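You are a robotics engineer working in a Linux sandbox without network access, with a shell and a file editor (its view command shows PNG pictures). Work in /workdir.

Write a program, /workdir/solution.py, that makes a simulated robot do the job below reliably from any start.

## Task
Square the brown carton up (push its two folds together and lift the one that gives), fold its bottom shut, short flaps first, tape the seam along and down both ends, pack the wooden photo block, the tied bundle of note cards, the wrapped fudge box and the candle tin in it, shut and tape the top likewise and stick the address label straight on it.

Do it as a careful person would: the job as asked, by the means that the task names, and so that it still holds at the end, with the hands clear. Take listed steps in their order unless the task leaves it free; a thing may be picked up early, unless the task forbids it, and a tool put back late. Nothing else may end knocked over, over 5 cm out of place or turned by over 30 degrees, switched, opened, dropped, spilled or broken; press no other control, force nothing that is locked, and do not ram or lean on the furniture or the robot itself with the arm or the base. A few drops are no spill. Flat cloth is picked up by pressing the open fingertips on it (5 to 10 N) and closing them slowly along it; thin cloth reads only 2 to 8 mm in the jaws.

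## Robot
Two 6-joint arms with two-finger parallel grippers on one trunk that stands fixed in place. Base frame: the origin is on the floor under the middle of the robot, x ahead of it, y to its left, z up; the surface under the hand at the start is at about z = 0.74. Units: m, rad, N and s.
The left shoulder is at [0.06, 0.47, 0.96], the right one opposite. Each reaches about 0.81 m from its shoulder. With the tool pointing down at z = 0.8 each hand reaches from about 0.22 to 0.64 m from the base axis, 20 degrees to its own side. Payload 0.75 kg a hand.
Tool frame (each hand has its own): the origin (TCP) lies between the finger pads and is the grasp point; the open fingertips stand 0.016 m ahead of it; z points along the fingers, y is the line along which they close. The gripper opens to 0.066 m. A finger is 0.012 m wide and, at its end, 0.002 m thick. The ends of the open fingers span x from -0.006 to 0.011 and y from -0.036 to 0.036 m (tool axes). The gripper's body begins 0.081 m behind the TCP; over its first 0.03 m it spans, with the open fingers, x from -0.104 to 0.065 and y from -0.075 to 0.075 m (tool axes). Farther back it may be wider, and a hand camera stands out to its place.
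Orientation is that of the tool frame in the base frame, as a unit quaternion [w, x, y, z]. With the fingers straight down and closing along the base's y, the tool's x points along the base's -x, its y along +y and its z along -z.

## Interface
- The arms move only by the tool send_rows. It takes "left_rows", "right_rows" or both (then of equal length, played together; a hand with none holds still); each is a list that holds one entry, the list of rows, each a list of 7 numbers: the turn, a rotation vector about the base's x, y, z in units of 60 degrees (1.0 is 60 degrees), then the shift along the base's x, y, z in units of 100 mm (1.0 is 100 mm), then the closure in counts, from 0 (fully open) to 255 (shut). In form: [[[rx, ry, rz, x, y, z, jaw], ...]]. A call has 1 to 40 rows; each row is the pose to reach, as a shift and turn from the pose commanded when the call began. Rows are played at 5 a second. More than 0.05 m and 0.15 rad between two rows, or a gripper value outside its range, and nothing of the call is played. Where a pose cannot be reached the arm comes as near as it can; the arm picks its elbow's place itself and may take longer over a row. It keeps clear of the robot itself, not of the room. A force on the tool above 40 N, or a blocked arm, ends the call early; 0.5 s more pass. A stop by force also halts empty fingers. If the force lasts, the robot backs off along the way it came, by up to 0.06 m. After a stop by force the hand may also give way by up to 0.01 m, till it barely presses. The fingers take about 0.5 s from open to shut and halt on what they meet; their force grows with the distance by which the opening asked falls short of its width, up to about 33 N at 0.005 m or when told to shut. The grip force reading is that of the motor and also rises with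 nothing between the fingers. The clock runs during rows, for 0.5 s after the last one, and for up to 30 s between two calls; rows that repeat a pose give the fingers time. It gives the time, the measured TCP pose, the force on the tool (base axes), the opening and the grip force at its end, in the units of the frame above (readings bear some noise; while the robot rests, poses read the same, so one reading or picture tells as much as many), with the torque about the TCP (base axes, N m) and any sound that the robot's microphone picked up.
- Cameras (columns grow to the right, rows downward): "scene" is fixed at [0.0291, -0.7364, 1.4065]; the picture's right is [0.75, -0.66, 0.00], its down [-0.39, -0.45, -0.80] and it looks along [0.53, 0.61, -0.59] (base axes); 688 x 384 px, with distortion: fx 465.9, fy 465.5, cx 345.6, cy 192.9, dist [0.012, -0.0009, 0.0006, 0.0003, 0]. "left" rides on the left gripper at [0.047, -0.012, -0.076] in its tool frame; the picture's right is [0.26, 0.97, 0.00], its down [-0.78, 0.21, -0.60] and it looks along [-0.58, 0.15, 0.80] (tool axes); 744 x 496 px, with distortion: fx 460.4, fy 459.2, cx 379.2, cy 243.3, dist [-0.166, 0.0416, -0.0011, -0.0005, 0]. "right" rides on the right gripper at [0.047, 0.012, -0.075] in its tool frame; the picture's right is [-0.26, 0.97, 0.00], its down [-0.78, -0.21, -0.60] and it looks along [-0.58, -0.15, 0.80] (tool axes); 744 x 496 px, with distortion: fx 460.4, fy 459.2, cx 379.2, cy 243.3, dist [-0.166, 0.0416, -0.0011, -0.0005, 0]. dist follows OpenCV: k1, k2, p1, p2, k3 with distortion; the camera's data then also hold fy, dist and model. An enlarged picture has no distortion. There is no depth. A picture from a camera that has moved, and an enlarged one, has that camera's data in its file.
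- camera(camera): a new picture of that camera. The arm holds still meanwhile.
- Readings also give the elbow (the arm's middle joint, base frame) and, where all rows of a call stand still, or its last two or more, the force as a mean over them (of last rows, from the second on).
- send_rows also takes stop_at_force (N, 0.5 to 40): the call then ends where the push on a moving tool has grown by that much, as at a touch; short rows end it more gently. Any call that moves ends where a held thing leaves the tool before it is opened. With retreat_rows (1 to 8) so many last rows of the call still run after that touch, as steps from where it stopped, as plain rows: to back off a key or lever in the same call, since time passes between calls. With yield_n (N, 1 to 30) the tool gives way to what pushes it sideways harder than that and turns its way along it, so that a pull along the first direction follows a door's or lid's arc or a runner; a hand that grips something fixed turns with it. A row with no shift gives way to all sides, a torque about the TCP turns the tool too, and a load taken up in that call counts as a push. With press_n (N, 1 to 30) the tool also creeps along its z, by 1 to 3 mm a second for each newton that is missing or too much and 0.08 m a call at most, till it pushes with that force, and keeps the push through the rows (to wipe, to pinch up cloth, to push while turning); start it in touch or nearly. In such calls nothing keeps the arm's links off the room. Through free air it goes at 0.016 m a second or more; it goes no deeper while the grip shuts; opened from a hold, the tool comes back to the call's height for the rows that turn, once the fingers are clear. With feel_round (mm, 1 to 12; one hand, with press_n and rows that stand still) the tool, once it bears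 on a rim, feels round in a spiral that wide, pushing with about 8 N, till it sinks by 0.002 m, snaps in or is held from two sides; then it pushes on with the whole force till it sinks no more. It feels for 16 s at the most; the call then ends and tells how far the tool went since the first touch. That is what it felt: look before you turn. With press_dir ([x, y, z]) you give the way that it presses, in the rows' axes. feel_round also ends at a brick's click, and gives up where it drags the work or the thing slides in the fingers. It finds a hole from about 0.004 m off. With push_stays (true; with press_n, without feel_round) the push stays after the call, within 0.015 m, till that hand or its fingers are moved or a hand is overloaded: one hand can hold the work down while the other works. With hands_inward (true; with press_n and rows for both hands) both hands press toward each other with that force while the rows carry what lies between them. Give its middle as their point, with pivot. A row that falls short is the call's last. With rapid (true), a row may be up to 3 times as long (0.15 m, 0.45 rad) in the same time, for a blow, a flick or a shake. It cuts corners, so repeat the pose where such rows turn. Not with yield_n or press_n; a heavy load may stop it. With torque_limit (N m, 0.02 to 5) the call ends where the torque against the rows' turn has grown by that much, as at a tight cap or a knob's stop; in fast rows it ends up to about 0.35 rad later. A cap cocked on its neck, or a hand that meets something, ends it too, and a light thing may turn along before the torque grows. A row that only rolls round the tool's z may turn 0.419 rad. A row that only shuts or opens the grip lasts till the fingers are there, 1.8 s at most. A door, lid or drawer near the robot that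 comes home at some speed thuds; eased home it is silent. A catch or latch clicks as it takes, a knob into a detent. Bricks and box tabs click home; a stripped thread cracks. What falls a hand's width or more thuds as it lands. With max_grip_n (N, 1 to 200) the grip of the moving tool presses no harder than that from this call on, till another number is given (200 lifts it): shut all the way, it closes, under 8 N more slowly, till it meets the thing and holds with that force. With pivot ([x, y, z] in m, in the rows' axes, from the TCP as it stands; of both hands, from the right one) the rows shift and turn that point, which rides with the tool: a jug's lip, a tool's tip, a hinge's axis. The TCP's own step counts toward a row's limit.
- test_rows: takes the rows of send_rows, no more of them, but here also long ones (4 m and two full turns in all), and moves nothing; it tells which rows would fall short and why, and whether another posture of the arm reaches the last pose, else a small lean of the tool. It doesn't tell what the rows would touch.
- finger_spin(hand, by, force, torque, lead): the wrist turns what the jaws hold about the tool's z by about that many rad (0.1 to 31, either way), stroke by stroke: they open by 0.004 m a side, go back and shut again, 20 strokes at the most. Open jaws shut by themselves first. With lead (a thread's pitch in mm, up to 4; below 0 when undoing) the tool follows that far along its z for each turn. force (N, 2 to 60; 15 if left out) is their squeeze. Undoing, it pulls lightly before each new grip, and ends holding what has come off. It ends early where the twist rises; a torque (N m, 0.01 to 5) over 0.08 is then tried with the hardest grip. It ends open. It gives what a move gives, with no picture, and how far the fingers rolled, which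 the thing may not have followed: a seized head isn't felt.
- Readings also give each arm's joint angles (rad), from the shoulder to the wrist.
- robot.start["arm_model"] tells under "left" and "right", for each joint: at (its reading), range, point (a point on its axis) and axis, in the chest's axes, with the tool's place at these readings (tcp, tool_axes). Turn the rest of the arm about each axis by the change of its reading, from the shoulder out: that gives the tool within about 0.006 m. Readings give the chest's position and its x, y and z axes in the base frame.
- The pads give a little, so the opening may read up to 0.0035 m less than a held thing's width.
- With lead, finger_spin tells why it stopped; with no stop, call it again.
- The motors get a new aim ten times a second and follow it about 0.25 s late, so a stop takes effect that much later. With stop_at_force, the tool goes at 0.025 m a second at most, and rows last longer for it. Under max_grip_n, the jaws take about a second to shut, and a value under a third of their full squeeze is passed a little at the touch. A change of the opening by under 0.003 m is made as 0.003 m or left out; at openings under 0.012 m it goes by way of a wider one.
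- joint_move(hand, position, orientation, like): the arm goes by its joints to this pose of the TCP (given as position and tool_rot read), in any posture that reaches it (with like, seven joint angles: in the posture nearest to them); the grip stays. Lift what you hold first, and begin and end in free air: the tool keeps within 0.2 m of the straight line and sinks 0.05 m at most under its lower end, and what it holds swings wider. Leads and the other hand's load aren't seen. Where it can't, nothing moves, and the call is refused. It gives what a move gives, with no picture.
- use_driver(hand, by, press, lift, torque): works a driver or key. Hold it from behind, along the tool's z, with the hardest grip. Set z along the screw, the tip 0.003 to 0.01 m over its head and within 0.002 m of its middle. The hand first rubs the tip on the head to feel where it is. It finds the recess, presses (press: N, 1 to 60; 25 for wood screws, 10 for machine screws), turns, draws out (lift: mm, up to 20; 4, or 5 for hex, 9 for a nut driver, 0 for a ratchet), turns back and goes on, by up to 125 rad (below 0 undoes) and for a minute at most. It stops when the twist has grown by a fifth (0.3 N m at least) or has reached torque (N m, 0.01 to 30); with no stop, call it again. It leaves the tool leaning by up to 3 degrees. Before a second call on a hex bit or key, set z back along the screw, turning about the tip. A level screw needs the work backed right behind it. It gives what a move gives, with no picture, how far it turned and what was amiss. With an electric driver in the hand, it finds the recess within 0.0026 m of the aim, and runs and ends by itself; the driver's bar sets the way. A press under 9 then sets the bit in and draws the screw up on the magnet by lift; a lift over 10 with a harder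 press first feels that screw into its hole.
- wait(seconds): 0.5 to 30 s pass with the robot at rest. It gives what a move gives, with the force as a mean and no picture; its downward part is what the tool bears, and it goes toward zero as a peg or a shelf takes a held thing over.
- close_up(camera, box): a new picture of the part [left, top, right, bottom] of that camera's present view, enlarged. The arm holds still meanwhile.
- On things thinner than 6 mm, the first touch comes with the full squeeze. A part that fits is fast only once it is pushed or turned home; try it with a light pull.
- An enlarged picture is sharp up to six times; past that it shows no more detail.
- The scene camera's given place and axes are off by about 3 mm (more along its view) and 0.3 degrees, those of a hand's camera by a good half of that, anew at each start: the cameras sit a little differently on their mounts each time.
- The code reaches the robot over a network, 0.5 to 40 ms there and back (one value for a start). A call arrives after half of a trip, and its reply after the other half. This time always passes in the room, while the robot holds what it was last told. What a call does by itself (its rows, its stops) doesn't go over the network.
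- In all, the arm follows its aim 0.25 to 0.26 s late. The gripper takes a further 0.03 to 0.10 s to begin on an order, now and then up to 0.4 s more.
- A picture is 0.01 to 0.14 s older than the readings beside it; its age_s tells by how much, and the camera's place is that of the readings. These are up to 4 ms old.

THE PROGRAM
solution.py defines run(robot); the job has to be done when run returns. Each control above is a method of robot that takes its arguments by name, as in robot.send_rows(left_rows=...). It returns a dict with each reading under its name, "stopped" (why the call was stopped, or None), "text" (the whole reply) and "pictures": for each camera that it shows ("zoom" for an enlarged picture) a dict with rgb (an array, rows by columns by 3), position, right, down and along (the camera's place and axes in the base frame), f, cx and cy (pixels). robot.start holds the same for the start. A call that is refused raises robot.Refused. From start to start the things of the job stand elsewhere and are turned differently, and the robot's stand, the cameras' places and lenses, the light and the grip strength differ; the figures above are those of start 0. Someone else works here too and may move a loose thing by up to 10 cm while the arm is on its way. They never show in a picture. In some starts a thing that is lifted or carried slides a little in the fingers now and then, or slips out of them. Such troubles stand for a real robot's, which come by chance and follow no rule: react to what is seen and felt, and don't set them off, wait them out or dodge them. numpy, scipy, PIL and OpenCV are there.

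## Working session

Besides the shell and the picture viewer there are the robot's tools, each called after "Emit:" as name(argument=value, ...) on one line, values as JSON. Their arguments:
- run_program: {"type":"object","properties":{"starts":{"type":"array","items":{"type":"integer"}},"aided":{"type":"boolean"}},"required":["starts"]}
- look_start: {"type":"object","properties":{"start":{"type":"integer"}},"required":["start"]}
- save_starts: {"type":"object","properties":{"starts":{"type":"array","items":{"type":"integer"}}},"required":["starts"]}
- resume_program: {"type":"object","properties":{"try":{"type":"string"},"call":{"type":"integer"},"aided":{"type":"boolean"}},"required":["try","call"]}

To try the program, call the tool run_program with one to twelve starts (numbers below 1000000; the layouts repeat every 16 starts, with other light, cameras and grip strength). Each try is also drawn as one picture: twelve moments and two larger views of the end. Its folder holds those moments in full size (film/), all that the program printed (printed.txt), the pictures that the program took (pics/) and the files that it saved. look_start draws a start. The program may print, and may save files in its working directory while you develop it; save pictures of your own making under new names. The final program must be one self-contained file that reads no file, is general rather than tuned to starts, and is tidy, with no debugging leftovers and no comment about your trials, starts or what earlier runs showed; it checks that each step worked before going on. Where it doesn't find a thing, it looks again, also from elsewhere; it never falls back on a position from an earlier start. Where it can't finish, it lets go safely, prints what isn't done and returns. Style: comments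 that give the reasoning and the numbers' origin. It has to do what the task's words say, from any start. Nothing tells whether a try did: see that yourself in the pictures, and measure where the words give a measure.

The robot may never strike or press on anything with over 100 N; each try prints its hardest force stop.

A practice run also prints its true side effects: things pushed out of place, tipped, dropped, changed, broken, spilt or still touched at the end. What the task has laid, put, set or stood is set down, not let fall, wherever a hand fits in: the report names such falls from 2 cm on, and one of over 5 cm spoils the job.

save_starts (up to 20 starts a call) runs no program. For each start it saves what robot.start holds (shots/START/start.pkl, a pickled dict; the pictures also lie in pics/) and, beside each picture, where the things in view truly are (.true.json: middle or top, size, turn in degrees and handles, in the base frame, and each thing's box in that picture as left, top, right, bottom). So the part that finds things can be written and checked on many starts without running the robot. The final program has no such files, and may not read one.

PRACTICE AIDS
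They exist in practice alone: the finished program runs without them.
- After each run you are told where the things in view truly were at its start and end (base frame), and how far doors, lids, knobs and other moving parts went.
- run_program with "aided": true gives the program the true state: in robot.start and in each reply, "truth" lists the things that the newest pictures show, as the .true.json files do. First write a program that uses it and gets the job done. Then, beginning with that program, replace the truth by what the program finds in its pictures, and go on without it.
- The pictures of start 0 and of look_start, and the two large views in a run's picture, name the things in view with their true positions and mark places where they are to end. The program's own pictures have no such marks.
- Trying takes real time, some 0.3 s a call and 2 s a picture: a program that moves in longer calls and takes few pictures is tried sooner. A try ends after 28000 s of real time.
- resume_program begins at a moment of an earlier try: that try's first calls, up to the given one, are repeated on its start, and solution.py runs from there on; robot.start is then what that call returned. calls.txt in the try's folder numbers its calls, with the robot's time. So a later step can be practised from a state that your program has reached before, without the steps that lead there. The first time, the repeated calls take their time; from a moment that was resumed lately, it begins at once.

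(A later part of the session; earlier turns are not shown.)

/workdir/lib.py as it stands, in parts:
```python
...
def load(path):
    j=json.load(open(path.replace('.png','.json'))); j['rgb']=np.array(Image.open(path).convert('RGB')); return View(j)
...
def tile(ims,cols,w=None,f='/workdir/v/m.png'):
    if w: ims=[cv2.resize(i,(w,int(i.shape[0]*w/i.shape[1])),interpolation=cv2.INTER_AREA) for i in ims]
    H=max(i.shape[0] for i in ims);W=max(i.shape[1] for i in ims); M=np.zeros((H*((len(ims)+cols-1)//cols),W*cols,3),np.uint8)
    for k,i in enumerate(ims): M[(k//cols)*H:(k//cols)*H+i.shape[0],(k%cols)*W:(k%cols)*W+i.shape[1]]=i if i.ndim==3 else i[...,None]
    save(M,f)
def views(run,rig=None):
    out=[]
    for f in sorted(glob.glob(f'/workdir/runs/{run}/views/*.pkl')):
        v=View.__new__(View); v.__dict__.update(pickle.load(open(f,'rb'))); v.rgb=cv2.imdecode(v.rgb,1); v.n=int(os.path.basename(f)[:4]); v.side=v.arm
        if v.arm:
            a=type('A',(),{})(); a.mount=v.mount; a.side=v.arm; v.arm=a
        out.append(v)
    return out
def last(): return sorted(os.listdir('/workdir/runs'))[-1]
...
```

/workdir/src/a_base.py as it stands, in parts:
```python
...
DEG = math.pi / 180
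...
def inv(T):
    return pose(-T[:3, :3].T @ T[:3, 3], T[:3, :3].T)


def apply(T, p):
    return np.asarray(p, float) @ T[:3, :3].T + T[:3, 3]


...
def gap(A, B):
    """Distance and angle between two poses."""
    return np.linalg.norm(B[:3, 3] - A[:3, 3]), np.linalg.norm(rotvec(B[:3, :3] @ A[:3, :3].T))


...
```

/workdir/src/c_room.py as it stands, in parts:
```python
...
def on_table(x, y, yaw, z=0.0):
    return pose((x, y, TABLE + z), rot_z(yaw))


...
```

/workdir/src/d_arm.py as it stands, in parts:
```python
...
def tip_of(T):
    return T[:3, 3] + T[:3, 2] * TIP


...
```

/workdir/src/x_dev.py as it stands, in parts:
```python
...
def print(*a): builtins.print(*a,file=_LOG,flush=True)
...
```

Emit:
run_program(starts=[11,0,9,8], aided=true)

```text
start 11: the program ran to its end; ended at 611 s after 242 calls; force stops 0; side effects: none; picture: runs/065_start11/film.png
truly, at the start (base frame, m): brown carton middle [0.48, -0.063, 0.742], turned -69.0 degrees; wooden photo block middle [0.357, 0.183, 0.752], turned -88.0 degrees; brown carton inside top [0.441, -0.078, 0.813], turned -69.0 degrees; tied bundle of note cards middle [0.498, 0.123, 0.75], turned -100.0 degrees; wrapped fudge box middle [0.344, 0.267, 0.757], turned 54.0 degrees; candle tin middle [0.491, 0.306, 0.757], turned -110.0 degrees; address label middle [0.602, 0.214, 0.815], turned -98.0 degrees; brown carton left bottom flap middle [0.395, -0.064, 0.748], turned to 0.0 degrees (shut 90.0, open 0.0); brown carton front bottom flap middle [0.402, -0.093, 0.742], turned to 0.0 degrees (shut 90.0, open 0.0); brown carton left wall middle [0.469, -0.035, 0.748], turned to 2.0 degrees (shut 90.0, open 0.0); label feeder middle [0.628, 0.21, 0.777], turned -98.0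 degrees; brown carton back bottom flap middle [0.452, -0.224, 0.751], turned to 0.0 degrees (shut 90.0, open 0.0); brown carton back wall middle [0.53, -0.194, 0.751], turned to 178.0 degrees (shut 90.0, open 0.0); brown carton left top flap middle [0.544, -0.007, 0.748], turned to 0.0 degrees (shut 90.0, open 0.0); brown carton front top flap middle [0.559, -0.034, 0.742], turned to 0.0 degrees (shut 90.0, open 0.0)
truly, at the end (base frame, m): brown carton middle [0.368, -0.138, 0.859], turned -50.0 degrees; wooden photo block middle [0.551, 0.369, 0.752], turned 91.0 degrees; brown carton inside top [0.423, -0.092, 0.901], turned -50.0 degrees; tied bundle of note cards middle [0.502, 0.225, 0.75], turned -90.0 degrees; wrapped fudge box middle [0.393, 0.352, 0.757], turned 57.0 degrees; candle tin middle [0.491, 0.306, 0.757], turned -110.0 degrees; address label middle [0.602, 0.214, 0.815], turned -98.0 degrees; brown carton left bottom flap middle [0.38, -0.044, 0.914], turned to 72.7 degrees (shut 90.0, open 0.0); brown carton left wall middle [0.359, -0.017, 0.859], turned to 87.2 degrees (shut 90.0, open 0.0); brown carton back bottom flap middle [0.482, -0.05, 0.943], turned to -1.3 degrees (shut 90.0, open 0.0); brown carton front bottom flap middle [0.367, -0.139, 0.943], turned to -1.3 degrees (shut 90.0, open 0.0); brown carton back wall middle [0.482, -0.05, 0.859], turned to 92.8 degrees (shut 90.0, open 0.0); brown carton right bottom flap middle [0.471, -0.146, 0.918], turned to 66.2 degrees (shut 90.0, open 0.0); brown carton left top flap middle [0.359, -0.017, 0.779], turned to 0.0 degrees (shut 90.0, open 0.0); brown carton back top flap middle [0.481, -0.051, 0.775], turned to 0.6 degrees (shut 90.0, open 0.0); brown carton front top flap middle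 [0.368, -0.138, 0.775], turned to 0.3 degrees (shut 90.0, open 0.0)
truly, parts that move: brown carton left bottom flap turns from 90 (shut) to 0 (open) degrees: 0 at the start, 0 to 132.3 on the way, 72.7 at the end; brown carton front bottom flap turns from 90 (shut) to 0 (open) degrees: 0 at the start, -11.5 to 0.1 on the way, -1.3 at the end; brown carton left wall turns from 90 (shut) to 0 (open) degrees: 2 at the start, 2 to 130.9 on the way, 87.2 at the end; brown carton back bottom flap turns from 90 (shut) to 0 (open) degrees: 0 at the start, -2 to 0 on the way, -1.3 at the end; brown carton back wall turns from 90 (shut) to 0 (open) degrees: 178 at the start, 49.1 to 178 on the way, 92.8 at the end; brown carton left top flap turns from 90 (shut) to 0 (open) degrees: 0 at the start, 0 to 0 on the way, 0 at the end; brown carton front top flap turns from 90 (shut) to 0 (open) degrees: 0 at the start, -0.3 to 0.5 on the way, 0.3 at the end; brown carton back top flap turns from 90 (shut) to 0 (open) degrees: 0 at the start, -0.5 to 1 on the way, 0.6 at the end

start 0: the program ran to its end; ended at 656 s after 259 calls; force stops 1, the hardest at 42 N; side effects: parcel front bottom is still touched; picture: runs/065_start0/film.png
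truly, at the start (base frame, m): brown carton middle [0.433, -0.187, 0.742], turned -98.0 degrees; wooden photo block middle [0.381, 0.142, 0.752], turned -179.0 degrees; brown carton inside top [0.391, -0.181, 0.813], turned -98.0 degrees; tied bundle of note cards middle [0.4, 0.016, 0.75], turned -112.0 degrees; wrapped fudge box middle [0.485, 0.18, 0.757], turned 86.0 degrees; candle tin middle [0.301, -0.026, 0.757], turned -81.0 degrees; address label middle [0.538, 0.02, 0.815], turned -74.0 degrees; brown carton back wall middle [0.413, -0.326, 0.751], turned to 178.0 degrees (shut 90.0, open 0.0); brown carton back bottom flap middle [0.33, -0.314, 0.751], turned to 0.0 degrees (shut 90.0, open 0.0); brown carton right wall middle [0.408, -0.356, 0.744], turned to 2.0 degrees (shut 90.0, open 0.0); brown carton right bottom flap middle [0.329, -0.344, 0.744], turned to -0.0 degrees (shut 90.0, open 0.0); brown carton back top flap middle [0.496, -0.338, 0.751], turned to 0.0 degrees (shut 90.0, open 0.0); brown carton right top flap middle [0.488, -0.367, 0.744], turned to -0.0 degrees (shut 90.0, open 0.0); brown carton front bottom flap middle [0.35, -0.175, 0.742], turned to 0.0 degrees (shut 90.0, open 0.0); brown carton left wall middle [0.437, -0.157, 0.748], turned to 2.0 degrees (shut 90.0, open 0.0); brown carton left bottom flap middle [0.358, -0.146, 0.748], turned to 0.0 degrees (shut 90.0, open 0.0)
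truly, at the end (base frame, m): brown carton middle [0.302, -0.187, 0.858], turned -53.0 degrees; wooden photo block middle [0.399, 0.217, 0.752], turned -90.0 degrees; brown carton inside top [0.36, -0.143, 0.899], turned -53.0 degrees; tied bundle of note cards middle [0.308, 0.215, 0.75], turned -90.0 degrees; wrapped fudge box middle [0.485, 0.18, 0.757], turned 86.0 degrees; address label middle [0.538, 0.02, 0.815], turned -74.0 degrees; brown carton front bottom flap middle [0.306, -0.183, 0.942], turned to 7.0 degrees (shut 90.0, open 0.0); brown carton left bottom flap middle [0.32, -0.093, 0.905], turned to 83.9 degrees (shut 90.0, open 0.0); brown carton right bottom flap middle [0.407, -0.204, 0.924], turned to 51.1 degrees (shut 90.0, open 0.0); brown carton back bottom flap middle [0.42, -0.104, 0.94], turned to 1.4 degrees (shut 90.0, open 0.0); brown carton back wall middle [0.42, -0.105, 0.856], turned to 92.2 degrees (shut 90.0, open 0.0); brown carton left wall middle [0.3, -0.064, 0.857], turned to 87.8 degrees (shut 90.0, open 0.0); brown carton right wall middle [0.422, -0.227, 0.857], turned to 87.8 degrees (shut 90.0, open 0.0); brown carton front top flap middle [0.297, -0.19, 0.775], turned to -7.8 degrees (shut 90.0, open 0.0); brown carton back top flap middle [0.411, -0.111, 0.774], turned to 16.5 degrees (shut 90.0, open 0.0); brown carton left top flap middle [0.299, -0.066, 0.777], turned to 1.3 degrees (shut 90.0, open 0.0)
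truly, parts that move: brown carton back wall turns from 90 (shut) to 0 (open) degrees: 178 at the start, 48.6 to 178 on the way, 92.2 at the end; brown carton back bottom flap turns from 90 (shut) to 0 (open) degrees: 0 at the start, -2.7 to 2.9 on the way, 1.4 at the end; brown carton right wall turns from 90 (shut) to 0 (open) degrees: 2 at the start, 2 to 131.4 on the way, 87.8 at the end; brown carton right bottom flap turns from 90 (shut) to 0 (open) degrees: -0 at the start, -0 to 98.5 on the way, 51.1 at the end; brown carton back top flap turns from 90 (shut) to 0 (open) degrees: 0 at the start, 0 to 20.5 on the way, 16.5 at the end; brown carton right top flap turns from 90 (shut) to 0 (open) degrees: -0 at the start, -0 to -0 on the way, -0 at the end; brown carton front bottom flap turns from 90 (shut) to 0 (open) degrees: 0 at the start, -18.5 to 7.3 on the way, 7 at the end; brown carton left wall turns from 90 (shut) to 0 (open) degrees: 2 at the start, 2 to 131.4 on the way, 87.8 at the end

start 9: the program ran to its end; ended at 885 s after 352 calls; force stops 0; side effects: none; picture: runs/065_start9/film.png
truly, at the start (base frame, m): brown carton middle [0.45, -0.099, 0.742], turned -90.0 degrees; wooden photo block middle [0.352, 0.093, 0.752], turned -87.0 degrees; brown carton inside top [0.408, -0.099, 0.813], turned -90.0 degrees; tied bundle of note cards middle [0.443, 0.129, 0.75], turned 171.0 degrees; wrapped fudge box middle [0.34, 0.181, 0.757], turned 23.0 degrees; candle tin middle [0.315, 0.275, 0.757], turned 67.0 degrees; address label middle [0.598, 0.122, 0.815], turned -73.0 degrees; brown carton front bottom flap middle [0.366, -0.099, 0.742], turned to 0.0 degrees (shut 90.0, open 0.0); brown carton left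 bottom flap middle [0.37, -0.069, 0.748], turned to 0.0 degrees (shut 90.0, open 0.0); brown carton left wall middle [0.45, -0.068, 0.748], turned to 2.0 degrees (shut 90.0, open 0.0); brown carton back bottom flap middle [0.367, -0.239, 0.751], turned to 0.0 degrees (shut 90.0, open 0.0); brown carton back wall middle [0.451, -0.238, 0.751], turned to 178.0 degrees (shut 90.0, open 0.0); brown carton right bottom flap middle [0.371, -0.269, 0.744], turned to -0.0 degrees (shut 90.0, open 0.0); brown carton right wall middle [0.451, -0.269, 0.744], turned to 2.0 degrees (shut 90.0, open 0.0); brown carton left top flap middle [0.53, -0.068, 0.748], turned to 0.0 degrees (shut 90.0, open 0.0); brown carton front top flap middle [0.534, -0.098, 0.742], turned to 0.0 degrees (shut 90.0, open 0.0)
truly, at the end (base frame, m): brown carton middle [0.263, -0.023, 0.859], turned -88.0 degrees; wooden photo block middle [0.445, 0.293, 0.752], turned -1.0 degrees; brown carton inside top [0.335, -0.021, 0.901], turned -88.0 degrees; tied bundle of note cards middle [0.291, 0.294, 0.75], turned 180.0 degrees; wrapped fudge box middle [0.526, 0.309, 0.757], turned 90.0 degrees; candle tin middle [0.612, 0.307, 0.757], turned 66.0 degrees; address label middle [0.598, 0.122, 0.815], turned -73.0 degrees; brown carton left bottom flap middle [0.332, 0.043, 0.903], turned to 89.9 degrees (shut 90.0, open 0.0); brown carton right bottom flap middle [0.339, -0.089, 0.903], turned to 89.9 degrees (shut 90.0, open 0.0); brown carton front bottom flap middle [0.299, -0.022, 0.907], turned to 90.2 degrees (shut 90.0, open 0.0); brown carton back bottom flap middle [0.371, -0.025, 0.907], turned to 90.2 degrees (shut 90.0, open 0.0); brown carton left wall middle [0.332, 0.078, 0.859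], turned to 87.8 degrees (shut 90.0, open 0.0); brown carton right wall middle [0.339, -0.125, 0.859], turned to 87.8 degrees (shut 90.0, open 0.0); brown carton back wall middle [0.407, -0.023, 0.859], turned to 92.2 degrees (shut 90.0, open 0.0); brown carton left top flap middle [0.332, 0.078, 0.779], turned to 0.0 degrees (shut 90.0, open 0.0); brown carton right top flap middle [0.339, -0.125, 0.779], turned to -0.0 degrees (shut 90.0, open 0.0)
truly, parts that move: brown carton front bottom flap turns from 90 (shut) to 0 (open) degrees: 0 at the start, -4.8 to 90.3 on the way, 90.2 at the end; brown carton left bottom flap turns from 90 (shut) to 0 (open) degrees: 0 at the start, 0 to 148.3 on the way, 89.9 at the end; brown carton left wall turns from 90 (shut) to 0 (open) degrees: 2 at the start, 2 to 131.5 on the way, 87.8 at the end; brown carton back bottom flap turns from 90 (shut) to 0 (open) degrees: 0 at the start, -1.6 to 90.3 on the way, 90.2 at the end; brown carton back wall turns from 90 (shut) to 0 (open) degrees: 178 at the start, 48.5 to 178 on the way, 92.2 at the end; brown carton right bottom flap turns from 90 (shut) to 0 (open) degrees: -0 at the start, -0.6 to 148.5 on the way, 89.9 at the end; brown carton right wall turns from 90 (shut) to 0 (open) degrees: 2 at the start, 2 to 93.5 on the way, 87.8 at the end; brown carton left top flap turns from 90 (shut) to 0 (open) degrees: 0 at the start, 0 to 0 on the way, 0 at the end

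start 8: the program ran to its end; ended at 994 s after 380 calls; force stops 0; side effects: none; picture: runs/065_start8/film.png
truly, at the start (base frame, m): wooden photo block middle [0.383, 0.124, 0.752], turned -81.0 degrees; brown carton inside top [0.442, -0.123, 0.813], turned -104.0 degrees; tied bundle of note cards middle [0.551, 0.058, 0.75], turned 112.0 degrees; wrapped fudge box middle [0.33, -0.027, 0.757], turned -20.0 degrees; candle tin middle [0.491, 0.154, 0.757], turned -80.0 degrees; address label middle [0.604, 0.18, 0.815], turned -96.0 degrees; brown carton back bottom flap middle [0.367, -0.248, 0.751], turned to 0.0 degrees (shut 90.0, open 0.0); brown carton right bottom flap middle [0.363, -0.279, 0.744], turned to -0.0 degrees (shut 90.0, open 0.0); brown carton back wall middle [0.448, -0.269, 0.751], turned to 178.0 degrees (shut 90.0, open 0.0); brown carton front bottom flap middle [0.402, -0.113, 0.742], turned to 0.0 degrees (shut 90.0, open 0.0); brown carton right wall middle [0.441, -0.299, 0.744], turned to 2.0 degrees (shut 90.0, open 0.0); brown carton left bottom flap middle [0.413, -0.085, 0.748], turned to 0.0 degrees (shut 90.0, open 0.0); brown carton left wall middle [0.491, -0.105, 0.748], turned to 2.0 degrees (shut 90.0, open 0.0); brown carton back top flap middle [0.529, -0.29, 0.751], turned to 0.0 degrees (shut 90.0, open 0.0); brown carton right top flap middle [0.518, -0.318, 0.744], turned to -0.0 degrees (shut 90.0, open 0.0); brown carton front top flap middle [0.564, -0.155, 0.742], turned to 0.0 degrees (shut 90.0, open 0.0)
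truly, at the end (base frame, m): brown carton middle [0.394, -0.102, 0.859], turned -87.0 degrees; wooden photo block middle [0.349, 0.261, 0.752], turned 90.0 degrees; brown carton inside top [0.465, -0.098, 0.901], turned -87.0 degrees; tied bundle of note cards middle [0.551, 0.058, 0.75], turned 112.0 degrees; wrapped fudge box middle [0.492, 0.261, 0.757], turned 90.0 degrees; candle tin middle [0.491, 0.154, 0.757], turned -80.0 degrees; address label middle [0.604, 0.18, 0.815], turned -96.0 degrees; brown carton left bottom flap middle [0.46, -0.035, 0.903], turned to 89.9 degrees (shut 90.0, open 0.0); brown carton front bottom flap middle [0.429, -0.1, 0.907], turned to 90.2 degrees (shut 90.0, open 0.0); brown carton left wall middle [0.46, 0.0, 0.859], turned to 87.3 degrees (shut 90.0, open 0.0); brown carton back bottom flap middle [0.502, -0.103, 0.907], turned to 90.2 degrees (shut 90.0, open 0.0); brown carton right bottom flap middle [0.471, -0.167, 0.903], turned to 89.9 degrees (shut 90.0, open 0.0); brown carton back wall middle [0.537, -0.101, 0.859], turned to 92.7 degrees (shut 90.0, open 0.0); brown carton left top flap middle [0.46, 0.0, 0.779], turned to 0.0 degrees (shut 90.0, open 0.0); brown carton front top flap middle [0.394, -0.102, 0.775], turned to 1.2 degrees (shut 90.0, open 0.0); brown carton right wall middle [0.471, -0.203, 0.859], turned to 87.3 degrees (shut 90.0, open 0.0)
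truly, parts that move: brown carton back bottom flap turns from 90 (shut) to 0 (open) degrees: 0 at the start, -1.6 to 90.3 on the way, 90.2 at the end; brown carton right bottom flap turns from 90 (shut) to 0 (open) degrees: -0 at the start, -0.4 to 148.1 on the way, 89.9 at the end; brown carton back wall turns from 90 (shut) to 0 (open) degrees: 178 at the start, 49.1 to 178 on the way, 92.7 at the end; brown carton front bottom flap turns from 90 (shut) to 0 (open) degrees: 0 at the start, -12.7 to 90.3 on the way, 90.2 at the end; brown carton right wall turns from 90 (shut) to 0 (open) degrees: 2 at the start, 2 to 130.9 on the way, 87.3 at the end; brown carton left bottom flap turns from 90 (shut) to 0 (open) degrees: 0 at the start, 0 to 149.2 on the way, 89.9 at the end; brown carton left wall turns from 90 (shut) to 0 (open) degrees: 2 at the start, 2 to 130.9 on the way, 87.3 at the end; brown carton back top flap turns from 90 (shut) to 0 (open) degrees: 0 at the start, -0.8 to 2.7 on the way, 0.2 at the end
```

```bash
cd /workdir; for s in 11 0 9 8; do echo "#### $s"; grep -v "find_things\|^   .* done, cpu\|spy" runs/065_start$s/out.txt | cut -c1-215; done
```

```text
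#### 11
== mark 1 call 55 t 138
== mark 2 call 81 t 183
    {'flat': [0.424, -0.06, -90.0, -65.0], 'work': [0.39, -0.06, -50.0], 'turn': [0.39, -0.02, -90.0], 'pack': [0.405, -0.21, -50.0]} 0.2940000000000001 0.4080000000000003
== mark 3 call 81 t 183
[83]   saw fudge box [ 0.343  0.268 52.946] sup 0.88 col 0.86 err [-0.7  0.9] -1.1 @confirm<pick_up<move_ware
[89] RETRY: the fingers miss the fudge box
[92]   NOT fudge box [ 0.343  0.261 57.825] sup 0.13 col 0.00 err [-49.9 -91.3] 0.8 @confirm<pick_up<move_ware
[92]   NOT fudge box [ 0.377  0.35  53.714] sup 0.42 col 0.62 err [-16.2  -1.7] -3.3 @find<confirm<pick_up
[94]   saw fudge box [ 0.393  0.353 56.76 ] sup 0.92 col 0.75 err [0.1 1.5] -0.2 @find<seek<confirm
[94] RETRY: the fudge box keeps moving
[96]   saw photo block [  0.357   0.185 -88.513] sup 0.90 col 0.33 err [0.1 2.1] -0.5 @confirm<pick_up<move_ware
[99]   left holds photo block w=0.0535
[111]   saw note cards [ 0.498  0.125 79.986] sup 0.88 col 0.81 err [0.4 2.4] -0.0 @confirm<pick_up<move_ware
[115]   left holds note cards w=0.0515
== mark 4 call 125 t 261
[129]   saw flat carton [  0.509  -0.13  -68.607] sup 0.49 col 0.79 @confirm<see_flat<drag_flat
[136]   saw flat carton [  0.432  -0.056 -90.005] sup 0.51 col 0.80 @confirm<see_flat<drag_flat
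[169]   saw box [ 0.425 -0.04 ] [-101.   93.   -2.    0.   -1.   -1.] sup 0.77 err [3.9 4.9] 0.3 | lw=93 @find<see_box<square_up
== mark 5 call 170 t 370
[184]   saw box [ 0.389 -0.062] [-50.  89.  -2.  -1.   1.  -2.] sup 0.82 err [4.3 0.6] 0.4 | lw=90 @find<see_box<pull_box
== mark 6 call 185 t 417
[204]   saw box [ 0.364 -0.022] [-45.  87.  80.  81.  -1.  -3.] sup 0.79 err [ 5.1 -1. ] 0.6 | lb=79 lw=87 rb=10 @find<see_box<fold_short_flaps
[204] RETRY: the short flaps spring back
[220]   saw box [ 0.371 -0.024] [-50.  89.  71.  79.  -2.  -4.] sup 0.47 err [-34.3  48. ] -0.4 | lb=77 lw=87 rb=66 @find<see_box<fold_short_flaps
[220] RETRY: the short flaps spring back
[240]   NOT box [ 0.374 -0.027] [-51.  90.  49.  50.  -2.  -4.] sup 0.44 err [-48.6  64.7] -0.7 | lb=73 lw=87 rb=66 @find<see_box<fold_short_flaps
[242]   saw box [ 0.428 -0.094] [-50.  87.  72.  67.  -1.  -3.] sup 0.84 err [ 5.2 -2. ] 0.3 | lb=73 lw=87 rb=66 @find<see_box<fold_short_flaps
[242] FAILED Failed('the short flaps spring back') ['shut_flaps:2334', 'attempt:1401', 'fold_short_flaps:1854']
#### 0
== mark 1 call 55 t 138
== mark 2 call 80 t 182
    {'flat': [0.372, -0.24, -90.0, -75.0], 'work': [0.36, -0.08, -50.0], 'turn': [0.375, -0.2, -90.0], 'pack': [0.39, -0.27, -50.0]} 0.24200000000000005 0.25200000000000017
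== mark 3 call 80 t 182
[82]   saw photo block [0.384 0.141 1.155] sup 0.90 col 0.56 err [ 2.5 -0.5] 0.2 @confirm<pick_up<move_ware
[87]   left holds photo block w=0.0536
[97]   saw note cards [ 0.403  0.016 67.917] sup 0.90 col 0.77 err [3.4 0.1] -0.1 @confirm<pick_up<move_ware
[101]   left holds note cards w=0.0516
[114]   saw candle tin [ 0.304 -0.026  0.   ] sup 0.89 col 0.87 err [ 2.8 -0.1] 81.0 @confirm<pick_up<move_ware
[118]   left holds candle tin w=0.0508
== mark 4 call 127 t 252
[131]   saw flat carton [  0.422  -0.257 -97.687] sup 0.54 col 0.82 @confirm<see_flat<drag_flat
[138]   saw flat carton [  0.38   -0.238 -92.666] sup 0.51 col 0.72 @confirm<see_flat<drag_flat
[170]   saw box [ 0.37  -0.219] [-111.   94.    0.   -0.    2.   -1.] sup 0.83 err [1.9 4.8] -0.5 | lw=93 @find<see_box<square_up
== mark 5 call 171 t 353
[184]   saw box [ 0.36  -0.081] [-49.  88.  -0.   0.   0.   1.] sup 0.82 err [ 2.9 -1.2] 0.4 | lw=89 @find<see_box<pull_box
== mark 6 call 185 t 397
[204]   saw box [ 0.331 -0.043] [-44.  86.  88.  82.  -5.  -1.] sup 0.77 err [ 3.7 -2.9] 0.1 | fb=-5 lb=87 lw=87 rb=10 @find<see_box<fold_short_flaps
[204] RETRY: the short flaps spring back
[220]   saw box [ 0.359 -0.073] [-46.  87. 117.  91.  -4.  -1.] sup 0.49 err [-27.7  30.2] -0.1 | fb=-5 lb=74 lw=87 rb=51 @find<see_box<fold_short_flaps
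[230] ! ['stopped in row 5 (left hand): the arm was blocked; the commanded pose is now the measured one'] @ arc<turn_flaps
[230] RETRY: a move ended early: stopped in row 5 (left hand): the arm was blocked; the commanded pose is now the measured one
[247]   NOT box [ 0.348 -0.093] [-55.  91. 117.  88.  47.  57.] sup 0.31 err [15.6 75.6] -1.5 | bt=6 ft=-4 lb=84 lw=87 rb=51 @find<see_box<fold_long_flaps
[249]   saw box [ 0.334 -0.173] [-54.  87. 115.  90.  93.  33.] sup 0.56 err [ 2.1 -3.9] 0.1 | bt=6 ft=-4 lb=84 lw=87 rb=51 @find<see_box<fold_long_flaps
[249] RETRY: the long flaps spring back
[259] FAILED Failed('a move ended early: stopped in row 3 (right hand): the force on the tool passed its limit at 42 N (the readings are from after the stop); the commanded pose is now the measured one') ['shut_flap
#### 9
== mark 1 call 55 t 138
== mark 2 call 81 t 182
    {'flat': [0.38, -0.06, -90.0, -65.0], 'work': [0.36, -0.02, -50.0], 'turn': [0.375, -0.02, -90.0], 'pack': [0.36, -0.27, -50.0]} 0.25000000000000006 0.35400000000000026
== mark 3 call 81 t 182
[83]   saw candle tin [0.32  0.277 0.   ] sup 0.90 col 0.87 err [4.6 1.6] -67.0 @confirm<pick_up<move_ware
[86]   left holds candle tin w=0.0508
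[98]   saw fudge box [ 0.345  0.184 23.113] sup 0.90 col 0.81 err [5.3 3.1] 0.1 @confirm<pick_up<move_ware
[103]   left holds fudge box w=0.0497
[113]   saw note cards [ 0.448  0.133 -8.72 ] sup 0.90 col 0.82 err [4.9 3.8] 0.3 @confirm<pick_up<move_ware
[118]   left holds note cards w=0.0515
[129]   saw photo block [  0.361   0.096 -86.591] sup 0.72 col 0.15 err [8.7 3.1] 0.4 @confirm<pick_up<move_ware
[132]   left holds photo block w=0.0536
== mark 4 call 142 t 277
[146]   saw flat carton [  0.458  -0.167 -89.058] sup 0.56 col 0.80 @confirm<see_flat<drag_flat
[153]   saw flat carton [  0.385  -0.055 -92.079] sup 0.55 col 0.81 @confirm<see_flat<drag_flat
[186]   saw box [ 0.378 -0.04 ] [-101.   94.   -1.   -1.    0.   -0.] sup 0.85 err [7.3 6.1] 0.5 | lw=94 @find<see_box<square_up
== mark 5 call 187 t 386
[201]   saw box [ 0.358 -0.022] [-49.  89.  -1.  -2.  -0.  -0.] sup 0.84 err [7.2 1. ] 0.5 | lw=89 @find<see_box<pull_box
== mark 6 call 202 t 436
[221]   saw box [ 0.362 -0.023] [-47.  87.  91.  94.  -1.  -2.] sup 0.87 err [ 8.9 -1.6] 0.4 | lb=91 lw=87 rb=92 @find<see_box<fold_short_flaps
[243]   saw box [ 0.361 -0.021] [-48.  88.  89.  91.  53.  53.] sup 0.92 err [8.2 0.4] 0.8 | bb=52 fb=52 ft=2 lb=88 lw=88 rb=89 @find<see_box<fold_long_flaps
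== mark 7 call 244 t 580
[248]   saw tape gun [ 0.6   -0.442 16.486] sup 0.93 col 2.58 err [ 7.6 -2.7] -0.5 @confirm<take_gun<tape_seam
[255]   right holds tape gun w=0.0228
[263]   saw box [ 0.361 -0.02 ] [-48.  88.  86.  90.  53.  53.] sup 0.93 err [8.  0.7] 0.9 | bb=52 fb=52 ft=2 lb=88 lw=88 rb=89 @find<see_box<tape_seam
[268] ! ['heard: rip'] @ roll_tape<tape_seam
[296] ! ['heard: snap'] @ return_gun<tape_seam
[309]   saw box [ 0.365 -0.025] [-48.  88.  90.  90.  87.  88.] sup 0.67 err [ 9.2 -0.1] 0.4 | bb=90 fb=90 lb=90 lw=88 rb=90 @find<see_box<tape_seam
== mark 8 call 310 t 767
[324]   saw box [ 0.344 -0.019] [-88.  88.  89.  90.  83.  85.] sup 0.70 err [ 6.  -0.4] -0.1 | bb=90 fb=90 lb=90 lw=88 rb=90 @find<see_box<slide_box
[324] RETRY: the box doesn't follow the hands
[338]   saw box [ 0.342 -0.021] [-87.  88.  89.  90.  83.  85.] sup 0.70 err [ 5.9 -1.3] 0.7 | bb=90 fb=90 lb=90 lw=88 rb=90 @find<see_box<slide_box
[338] RETRY: the box doesn't follow the hands
[352]   saw box [ 0.341 -0.022] [-88.  88.  88.  89.  80.  85.] sup 0.69 err [ 5.8 -0.5] 0.4 | bb=90 fb=90 lb=90 lw=88 rb=90 @find<see_box<slide_box
[352] FAILED Failed("the box doesn't follow the hands") ['turn_over:1943', 'attempt:1401', 'slide_box:1919']
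#### 8
== mark 1 call 55 t 138
== mark 2 call 80 t 183
    {'flat': [0.424, -0.18, -90.0, -75.0], 'work': [0.39, -0.06, -50.0], 'turn': [0.405, -0.1, -90.0], 'pack': [0.405, -0.27, -50.0]} 0.2940000000000001 0.3060000000000002
== mark 3 call 80 t 183
[82]   saw photo block [  0.385   0.125 -80.815] sup 0.90 col 0.22 err [2.4 1.4] 0.2 @confirm<pick_up<move_ware
[87]   left holds photo block w=0.0534
[98]   saw fudge box [  0.333  -0.025 -20.805] sup 0.91 col 0.84 err [2.9 2.3] -0.8 @confirm<pick_up<move_ware
[102]   left holds fudge box w=0.0498
== mark 4 call 113 t 236
[117]   saw flat carton [   0.469   -0.2   -104.083] sup 0.57 col 0.82 @confirm<see_flat<drag_flat
[124]   saw flat carton [  0.435  -0.178 -95.686] sup 0.54 col 0.74 @confirm<see_flat<drag_flat
[124] RETRY: the flat carton doesn't follow the fingers
[126]   saw flat carton [  0.434  -0.178 -95.614] sup 0.56 col 0.74 @confirm<see_flat<drag_flat
[133]   saw flat carton [  0.435  -0.175 -94.546] sup 0.54 col 0.74 @confirm<see_flat<drag_flat
[133] RETRY: the flat carton keeps moving
[135]   saw flat carton [  0.435  -0.175 -94.636] sup 0.55 col 0.74 @confirm<see_flat<drag_flat
[142]   saw flat carton [  0.432  -0.177 -94.479] sup 0.53 col 0.73 @confirm<see_flat<drag_flat
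[173]   saw box [ 0.423 -0.159] [-111.   93.   -3.   -1.    1.   -2.] sup 0.80 err [6.1 5.5] 0.7 | lw=93 @find<see_box<square_up
== mark 5 call 174 t 356
[187]   saw box [ 0.393 -0.062] [-50.  88.  -1.  -4.  -1.  -1.] sup 0.82 err [ 5.6 -0.1] 0.5 | lw=89 @find<see_box<pull_box
== mark 6 call 188 t 398
[207]   saw box [ 0.367 -0.022] [-44.  87.  73.  81.  -2.  -3.] sup 0.78 err [ 6.1 -2. ] -0.0 | lb=74 lw=87 rb=8 @find<see_box<fold_short_flaps
[207] RETRY: the short flaps spring back
[224]   saw box [ 0.402 -0.059] [-47.  87.  70.  73.  -2.  -3.] sup 0.82 err [ 7.2 -2.1] -0.2 | lb=74 lw=87 rb=70 @find<see_box<fold_short_flaps
[224] RETRY: the short flaps spring back
[242]   saw box [ 0.403 -0.06 ] [-47.  87.  92.  94.  -2.  -3.] sup 0.86 err [ 6.5 -1.8] 0.4 | lb=92 lw=87 rb=93 @find<see_box<fold_short_flaps
[264]   saw box [ 0.404 -0.056] [-48.  87.  87.  89.  53.  53.] sup 0.92 err [ 6.  -1.4] 0.3 | bb=52 fb=52 lb=89 lw=87 rb=89 @find<see_box<fold_long_flaps
== mark 7 call 265 t 654
[269]   saw tape gun [ 0.692 -0.567 11.75 ] sup 0.93 col 2.61 err [ 4.  -1.1] -0.2 @confirm<take_gun<tape_seam
[276]   right holds tape gun w=0.0231
[283]   saw box [ 0.404 -0.056] [-48.  87.  86.  88.  53.  52.] sup 0.91 err [ 5.8 -0.9] 0.3 | bb=52 fb=52 lb=89 lw=87 rb=89 @find<see_box<tape_seam
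[288] ! ['heard: rip'] @ roll_tape<tape_seam
[316] ! ['heard: snap'] @ return_gun<tape_seam
[329]   saw box [ 0.407 -0.06 ] [-47.  87.  89.  88.  83.  86.] sup 0.71 err [ 5.8 -0.9] 0.4 | bb=90 fb=90 lb=90 lw=87 rb=90 @find<see_box<tape_seam
== mark 8 call 330 t 839
[344]   NOT box [ 0.385 -0.107] [-87.  95.  88.  88.  85.  86.] sup 0.32 err [-89.9  -9.8] 0.2 | bb=90 fb=90 lb=90 lw=87 rb=90 @find<see_box<slide_box
[346]   saw box [ 0.48  -0.099] [-87.  87.  89.  88.  68.  73.] sup 0.73 err [ 5.4 -2.3] 0.2 | bb=90 fb=90 lb=90 lw=87 rb=90 @find<see_box<slide_box
[346] RETRY: the box doesn't follow the hands
[361]   NOT box [ 0.378 -0.113] [-85.  91.  89.  88.  68.  66.] sup 0.33 err [-90.9 -14.3] 1.7 | bb=90 fb=90 lb=90 lw=87 rb=90 @find<see_box<slide_box
[363]   saw box [ 0.475 -0.101] [-87.  87.  88.  86.  66.  73.] sup 0.72 err [ 5.6 -1.7] 0.4 | bb=90 fb=90 lb=90 lw=87 rb=90 @find<see_box<slide_box
[363] RETRY: the box doesn't follow the hands
[378]   NOT box [ 0.444 -0.099] [-94.  91.  89.  85.  64.  81.] sup 0.23 err [-21.1  -1.2] -7.2 | bb=90 fb=90 lb=90 lw=87 rb=90 @find<see_box<slide_box
[380]   saw box [ 0.471 -0.1  ] [-86.  87.  88.  86.  64.  72.] sup 0.74 err [ 5.7 -2. ] 0.5 | bb=90 fb=90 lb=90 lw=87 rb=90 @find<see_box<slide_box
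[380] FAILED Failed("the box doesn't follow the hands") ['turn_over:1943', 'attempt:1401', 'slide_box:1919']
```

```bash
cd /workdir; cat v/dall.txt | grep -v "^    {\|^    calls"
```

```text
layout 0
layout 2
layout 4
layout 6
   right ease 0.025 [ 1.09  1.21  0.55 -0.14  0.99  0.36] @put_down:51<move_ware:74<move_aside:104
   right ease 0.003 [ 1.09  1.23  0.54 -0.15  0.97  0.36] @put_down:53<move_ware:74<move_aside:104
   right ease 0.003 [ 1.09  1.23  0.54 -0.15  0.97  0.36] @release:233<put_down:57<move_ware:74
   right ease 0.025 [ 1.09  1.21  0.55 -0.14  0.99  0.36] @put_down:58<move_ware:74<move_aside:104
layout 8
layout 10
   right box 0.003  @travel:144<pick_up:32<move_ware:71
   right box -0.001  @pick_up:35<move_ware:71<pack:52
layout 12
   left trunk 0.019  @let_go_of_ends:274<slide_box:292<stick_label:70
layout 14
layout 1
layout 3
   right feeder 0.005  @travel:144<move_ware:73<move_aside:104
   right feeder 0.001  @put_down:51<move_ware:74<move_aside:104
   right feeder 0.002  @put_down:53<move_ware:74<move_aside:104
   right feeder 0.001  @put_down:58<move_ware:74<move_aside:104
   right backdrop -0.005  @move_gun:109<take_gun:101<tape_seam:136
   right backdrop -0.005  @move_gun:109<return_gun:117<tape_seam:160
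layout 5
layout 7
layout 9
layout 11
   right gun 0.008  @change_stance:123<square_up:138
layout 13
layout 15
```

```bash
cd /workdir; cat old/e14.py; cat > lg.py <<'E'
# print the log of a run: lg.py run from to [l|r] [x y yaw]
from lib import *
run=sys.argv[1] if sys.argv[1]!='-' else last(); a,b=int(sys.argv[2]),int(sys.argv[3]); sides=sys.argv[4] if len(sys.argv)>4 else 'lr'
B=np.eye(4) if len(sys.argv)<8 else on_table(float(sys.argv[5]),float(sys.argv[6]),float(sys.argv[7])*DEG)
for n,name,w,kw,arms,tr in pickle.load(open(f'runs/{run}/log.pkl','rb')):
    if a<=n<=b:
        print(n,name[:4],w.split('<')[0],*[f"| {s} {np.round(apply(inv(B),tip_of(P))*1e3).astype(int)} lag {np.round((P-G)[:3,3]@B[:3,:3]*1e3).astype(int)} r{gap(P,G)[1]/DEG:.1f} F{np.round(F@B[:3,:3]).astype(int)} w{wd*1e3:.0f}" for s,(P,G,F,wd) in zip('lr',arms) if s in sides])
E
python3 lg.py 065_start8 189 200 lr 0.393 -0.062 -50;  python3 lg.py 065_start9 203 216 lr 0.358 -0.022 -49
```

```text
RESUME=('041_start11','shorts')
def main(d,L,R):
    B=box_frame(d); print(B[:3,3]); P=lambda *p:apply(B,p); ex,ey=B[:3,0],B[:3,1]
    def short(s,th,r,ax):
        t=th*DEG; p=vec(0.098-r*math.sin(t)+0.006*math.cos(t),0.015,0.163+r*math.cos(t)+0.006*math.sin(t))*vec(s,1,1)
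        return at_tip(P(*p),lean(B,s*ax,-6,(-1,0,0)))
    rr=lambda t:np.interp(t,(0,90,140),(0.05,0.042,0.04)); ax=lambda t:np.interp(t,(0,90,130,150),(40,30,16,8))
    def arc(a,b,f):
        ts=np.linspace(a,b,int(abs(b-a)/10)+2)[1:]
        for s,arm in ((-1,L),(1,R)): arm.push=-f*(s*ex*math.cos(b*DEG)+Z*math.sin(b*DEG))
        d.play({L:[short(-1,t,rr(t),ax(t)) for t in ts],R:[short(1,t,rr(t),ax(t)) for t in ts]}); d.cstate(b); rel(d,B,L,R)
    d.both(short(-1,60,0.045,35),short(1,60,0.045,35))
    arc(60,130,5); d.call('wait',seconds=30); d.cstate('held'); arc(130,60,0)
    arc(60,130,5); arc(130,143,5); arc(143,60,0)
    arc(60,130,5); arc(130,143,5); d.call('wait',seconds=15); d.cstate('held'); arc(143,60,0)
    d.both(shifted(L.goal,Z*0.1-ex*0.05),shifted(R.goal,Z*0.1+ex*0.05)); d.call('wait',seconds=30); d.cstate('free'); d.mark('shorts')
    d.both(short(-1,60,0.045,35),short(1,60,0.045,35))
    arc(60,130,5); arc(130,155,5); d.call('wait',seconds=5); d.cstate('held'); d.look(L); arc(155,60,0)
    d.both(shifted(L.goal,Z*0.1-ex*0.05),shifted(R.goal,Z*0.1+ex*0.05)); d.cstate('free'); d.mark('shorts2')
189 send turn_flaps | l [-148   13  265] lag [ 0  0 -2] r0.2 F[-4  1  0] w66 | r [  11 -138  389] lag [0 0 1] r0.4 F[0 0 1] w66
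190 send turn_flaps | l [-148   13  266] lag [ 0  0 -1] r0.5 F[-4  0 -1] w0 | r [  11 -138  389] lag [0 0 1] r0.4 F[0 0 0] w66
191 send turn_flaps | l [-147   13  266] lag [ 1  0 -1] r0.7 F[-1 -1  0] w0 | r [150  15 268] lag [ 3 -1  1] r0.5 F[ -5 -10  -3] w66
192 send turn_flaps | l [-147   13  266] lag [ 1  0 -1] r0.7 F[-1 -1  0] w0 | r [150  16 268] lag [3 0 1] r0.1 F[-1 -3 -1] w0
193 send turn_flaps | l [-125   13  206] lag [-2  0  0] r0.4 F[ 0 -1  2] w0 | r [123  15 204] lag [ 1 -1 -3] r0.3 F[3 9 1] w0
194 send arc | l [-86  12 208] lag [-2 -1 -1] r0.3 F[-10   0   1] w0 | r [ 93  15 207] lag [10  0 -2] r1.0 F[8 8 2] w0
195 send arc | l [-66  10 191] lag [-4 -4  1] r0.4 F[-17   0   8] w0 | r [ 90  16 189] lag [28  0 -2] r2.5 F[11  6  5] w0
196 send arc | l [-66  14 137] lag [-3  0 -5] r0.7 F[-5  1  3] w0 | r [ 93  23 164] lag [30  7 23] r4.4 F[ 4  3 18] w0
197 send arc | l [-78  14 128] lag [-2  1 -1] r0.6 F[ 3 -1  1] w0 | r [ 93  26 163] lag [18  9 34] r4.5 F[ 1 -1 26] w0
198 wait turn_flaps | l [-80  14 127] lag [-4  0 -2] r1.1 F[2 0 2] w0 | r [ 95  20 143] lag [20  4 14] r2.5 F[-1  1 13] w0
199 send arc | l [-63  15 188] lag [-1  1 -3] r0.4 F[ 7 -1  0] w0 | r [ 61  15 188] lag [-1  0 -3] r0.2 F[-1 -5 -1] w0
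200 send turn_flaps | l [-87  13 248] lag [ 1 -1 -2] r0.4 F[ 0  1 -2] w0 | r [ 89  15 247] lag [ 2 -1 -4] r0.3 F[-1 -5 -2] w0
203 send turn_flaps | l [-145   16  266] lag [ 0  0 -2] r0.6 F[-4  2 -2] w66 | r [  12 -132  384] lag [ 0 -1 -1] r0.4 F[0 1 0] w66
204 send turn_flaps | l [-144   16  267] lag [ 2  0 -1] r0.6 F[0 1 0] w0 | r [  12 -132  384] lag [ 0 -1 -1] r0.4 F[0 1 0] w66
205 send turn_flaps | l [-144   16  267] lag [ 2  0 -1] r0.6 F[0 0 1] w0 | r [147  14 269] lag [1 0 1] r0.2 F[-3 -8 -2] w66
206 send turn_flaps | l [-144   16  267] lag [ 2  0 -1] r0.6 F[0 1 1] w0 | r [146  15 269] lag [0 1 1] r0.3 F[-2 -6 -1] w0
207 send turn_flaps | l [-121   16  205] lag [-1  0 -3] r0.2 F[0 0 2] w0 | r [121  14 209] lag [0 0 1] r0.1 F[0 4 1] w0
208 send arc | l [-85  15 206] lag [-2 -1 -2] r0.2 F[-10   1   1] w0 | r [ 94  15 207] lag [11  0 -2] r1.3 F[7 7 2] w0
209 send arc | l [-65  14 187] lag [-3 -2 -3] r0.5 F[-11   0   5] w0 | r [ 78  16 190] lag [15  1  0] r1.4 F[8 5 5] w0
210 send arc | l [-65  16 137] lag [-2  0 -4] r0.4 F[-2  0  3] w0 | r [ 73  15 139] lag [10  1 -3] r1.4 F[-1  1  5] w0
211 send arc | l [-76  16 128] lag [ 0  0 -1] r0.4 F[ 7 -1  5] w0 | r [ 81  16 131] lag [5 2 2] r0.9 F[-6  0  8] w0
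212 wait turn_flaps | l [-76  16 128] lag [ 0  0 -1] r0.4 F[ 8 -1  5] w0 | r [ 81  17 131] lag [5 2 2] r0.9 F[-5  1  8] w0
213 send arc | l [-62  16 188] lag [ 0  1 -3] r0.4 F[ 5 -1  0] w0 | r [ 61  15 190] lag [-1  0  0] r0.1 F[ 0 -1 -3] w0
214 send turn_flaps | l [-86  15 249] lag [ 1 -1 -1] r0.2 F[ 1  0 -2] w0 | r [ 86  15 250] lag [-1  0 -1] r0.3 F[ 0  1 -3] w0
215 send view | l [-86  15 251] lag [ 1 -1  1] r0.2 F[ 0  0 -3] w0 | r [  13 -134  385] lag [1 0 0] r0.1 F[-2  3  2] w0
216 send view | l [-85  15 252] lag [ 2 -1  1] r0.2 F[ 1 -1 -2] w0 | r [  12 -134  385] lag [0 0 0] r0.4 F[-2  2  0] w66
```

```bash
cd /workdir; python3 lg.py 065_start8 331 356 lr | grep -v "view\|came";  python3 lg.py 065_start9 311 335 lr | grep -v "view\|came"
```

```text
331 send clamp_ends | l [311  41 924] lag [ 0  0 -1] r0.4 F[ 0 -1  2] w66 | r [ 307 -156 1127] lag [-1 -1  0] r0.6 F[1 2 0] w66
332 send clamp_ends | l [311  42 921] lag [ 0  1 -3] r0.4 F[0 1 2] w66 | r [ 504 -162  927] lag [ 2 -2  2] r0.4 F[-10  -4  -1] w66
333 send clamp_ends | l [315  36 885] lag [ 0 -1  0] r0.2 F[0 0 2] w66 | r [ 499 -158  886] lag [ 0 -1  1] r0.1 F[2 0 2] w66
334 send clamp_ends | l [331  18 884] lag [-2  0  0] r0.2 F[-3  4  0] w66 | r [ 480 -139  881] lag [-1 -1 -4] r0.3 F[10  4  0] w66
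335 send clamp_ends | l [333  15 881] lag [-3  0 -3] r0.7 F[-8  9  0] w66 | r [ 479 -138  882] lag [ 1 -3 -3] r0.5 F[ 9  0 -1] w66
336 send shove | l [411   8 887] lag [6 5 3] r1.1 F[-4  6 -1] w66 | r [ 404 -203  884] lag [-1  0 -1] r1.8 F[ 5 -2 -1] w66
337 send settle | l [411   8 885] lag [6 4 0] r0.8 F[-5  8  0] w66 | r [ 403 -204  884] lag [-1  0 -1] r1.8 F[ 6 -1 -1] w66
338 send let_go_of_ends | l [408   7 883] lag [ 3  2 -1] r0.5 F[ 3 -2 -1] w66 | r [ 404 -205  885] lag [-1  0  0] r0.4 F[4 2 0] w66
339 send let_go_of_ends | l [404  38 880] lag [ 0 -1 -4] r0.5 F[ 5 -5 -2] w66 | r [ 404 -239  884] lag [-1 -1 -1] r0.1 F[5 2 0] w66
340 send let_go_of_ends | l [405  39 942] lag [ 0  0 -3] r0.2 F[ 1  0 -2] w66 | r [ 407 -239  946] lag [ 2 -1  1] r0.2 F[ 0 -1 -2] w66
347 send clamp_ends | l [472  39 926] lag [0 0 1] r0.2 F[-7  4  0] w66 | r [ 217  -98 1168] lag [0 2 2] r0.2 F[ 0 -3  0] w66
348 send clamp_ends | l [473  38 926] lag [ 0 -1  1] r0.3 F[-5  3  0] w66 | r [ 489 -242  966] lag [ 1 -4  1] r0.2 F[-6 -1 -1] w66
349 send clamp_ends | l [473  38 926] lag [ 0 -1  1] r0.3 F[-4  3  0] w66 | r [ 490 -241  927] lag [ 2 -3  2] r0.5 F[ 0 -1  1] w66
350 send clamp_ends | l [471  32 887] lag [-2 -2  2] r0.1 F[0 1 2] w66 | r [ 486 -233  886] lag [-2 -1  2] r0.2 F[ 1 -1  2] w66
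351 send clamp_ends | l [476   7 885] lag [ 2 -1  0] r0.3 F[-6  6  0] w66 | r [ 486 -208  886] lag [ 0 -2  1] r0.2 F[-5 -2  1] w66
352 send clamp_ends | l [476   6 884] lag [2 2 0] r0.6 F[-7 11  0] w66 | r [ 488 -207  885] lag [ 2 -4  0] r0.4 F[-4 -7  1] w66
353 send shove | l [408   6 880] lag [ 3  2 -5] r0.8 F[ 6 -2 -1] w66 | r [ 407 -206  884] lag [ 2 -3 -1] r0.6 F[ 5 -2  0] w66
354 send settle | l [406   6 882] lag [ 1  2 -2] r0.4 F[ 0  6 -3] w66 | r [ 407 -206  884] lag [ 2 -3 -1] r0.7 F[ 5 -4 -1] w66
355 send let_go_of_ends | l [405   6 885] lag [0 0 0] r0.4 F[ 4 -3 -2] w66 | r [ 406 -207  884] lag [ 1 -2 -1] r0.6 F[ 4  1 -1] w66
356 send let_go_of_ends | l [403  37 884] lag [-2 -1 -1] r0.2 F[ 4 -5 -1] w66 | r [ 403 -238  885] lag [-1  0  0] r0.3 F[ 4  2 -1] w66
311 send clamp_ends | l [272  78 923] lag [ 0  0 -1] r0.2 F[-1  4 -1] w66 | r [ 267 -116 1118] lag [-1  1 -6] r1.1 F[ 0 -1  0] w66
312 send clamp_ends | l [272  77 924] lag [ 0  0 -1] r0.3 F[-2  3  0] w66 | r [ 460 -129  926] lag [ 1 -1  2] r0.4 F[-7 -4 -2] w66
313 send clamp_ends | l [274  74 883] lag [-1  1 -2] r0.4 F[-1  0  2] w66 | r [ 456 -124  886] lag [1 0 1] r0.3 F[1 0 0] w66
314 send clamp_ends | l [291  55 884] lag [-1  1 -1] r0.3 F[-2  4  0] w66 | r [ 437 -105  882] lag [-1  0 -3] r0.2 F[ 7  3 -1] w66
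315 send clamp_ends | l [293  54 880] lag [-3  2 -4] r0.7 F[-5  9  1] w66 | r [ 436 -104  882] lag [ 1 -2 -2] r0.5 F[10  1 -2] w66
316 send shove | l [381  90 884] lag [ 5  6 -1] r0.8 F[-4  7  0] w66 | r [ 374 -125  882] lag [-1 -2 -3] r1.5 F[ 5 -1 -1] w66
317 send settle | l [380  89 883] lag [ 5  5 -2] r0.4 F[-4  9  0] w66 | r [ 374 -126  882] lag [-1 -2 -3] r1.4 F[ 5 -3 -1] w66
318 send let_go_of_ends | l [375  88 880] lag [ 0  2 -5] r0.6 F[ 3 -3  0] w66 | r [ 373 -126  882] lag [-2 -1 -2] r0.5 F[ 3  2 -1] w66
319 send let_go_of_ends | l [375 120 883] lag [ 0  1 -2] r0.7 F[ 3 -3 -1] w66 | r [ 373 -158  885] lag [-2  0  0] r0.2 F[ 4  3 -1] w66
320 send let_go_of_ends | l [376 121 944] lag [ 1  3 -1] r0.6 F[ 1  0 -3] w66 | r [ 375 -157  945] lag [0 1 0] r0.2 F[-1  0 -2] w66
325 send clamp_ends | l [339 119 924] lag [ 0 -1 -1] r0.2 F[-4  3  0] w66 | r [ 281 -118 1125] lag [-1 -1  0] r0.5 F[0 1 0] w66
326 send clamp_ends | l [340 118 925] lag [ 1 -1  0] r0.6 F[-3  2 -1] w66 | r [ 349 -157  924] lag [ 0  1 -1] r0.3 F[-4 -2  0] w66
327 send clamp_ends | l [338 114 882] lag [-1  0 -3] r0.2 F[1 0 2] w66 | r [ 348 -153  883] lag [-1  0 -2] r0.2 F[1 0 2] w66
328 send clamp_ends | l [341  87 883] lag [ 0 -1 -2] r0.3 F[-3  4  1] w66 | r [ 350 -128  885] lag [ 2 -1  0] r0.3 F[-2 -2  1] w66
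329 send clamp_ends | l [341  87 882] lag [ 1  3 -3] r0.5 F[-3  9 -1] w66 | r [ 349 -127  882] lag [ 2 -4 -2] r0.4 F[-3 -9  1] w66
330 send shove | l [376  88 883] lag [ 1  4 -1] r0.4 F[-4  8  0] w66 | r [ 375 -126  883] lag [ 0 -2 -2] r0.4 F[-4 -8  0] w66
331 send settle | l [377  86 884] lag [ 2  2 -1] r0.5 F[-5 10 -1] w66 | r [ 377 -127  883] lag [ 2 -4 -2] r0.5 F[-4 -8  0] w66
332 send let_go_of_ends | l [375  86 882] lag [ 0  0 -3] r0.5 F[ 3 -2  0] w66 | r [ 376 -128  881] lag [ 1 -2 -4] r0.6 F[3 1 0] w66
333 send let_go_of_ends | l [375 119 883] lag [ 0  0 -2] r0.5 F[ 5 -4 -2] w66 | r [ 373 -157  883] lag [-2  1 -2] r0.3 F[ 4  3 -2] w66
334 send let_go_of_ends | l [376 119 944] lag [ 1  1 -1] r0.4 F[ 0  0 -4] w66 | r [ 376 -158  946] lag [1 0 1] r0.3 F[-1  1 -3] w66
```

```bash
cd /workdir; python3 - <<'E'
from lib import *
V={v.n:v for v in views('065_start8')}; W={v.n:v for v in views('065_start9')}; print([n for n in V if n>300],[n for n in W if n>290])
ims=[V[n].rgb for n in V if 320<n<347 and V[n].side][:4]+[W[n].rgb for n in W if 300<n<325 and W[n].side][:2]
tile(ims,3,520)
E
```

```text
[327, 329, 330, 342, 344, 346, 359, 361, 363, 376, 378, 380] [307, 309, 310, 322, 324, 336, 338, 350, 352]
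```

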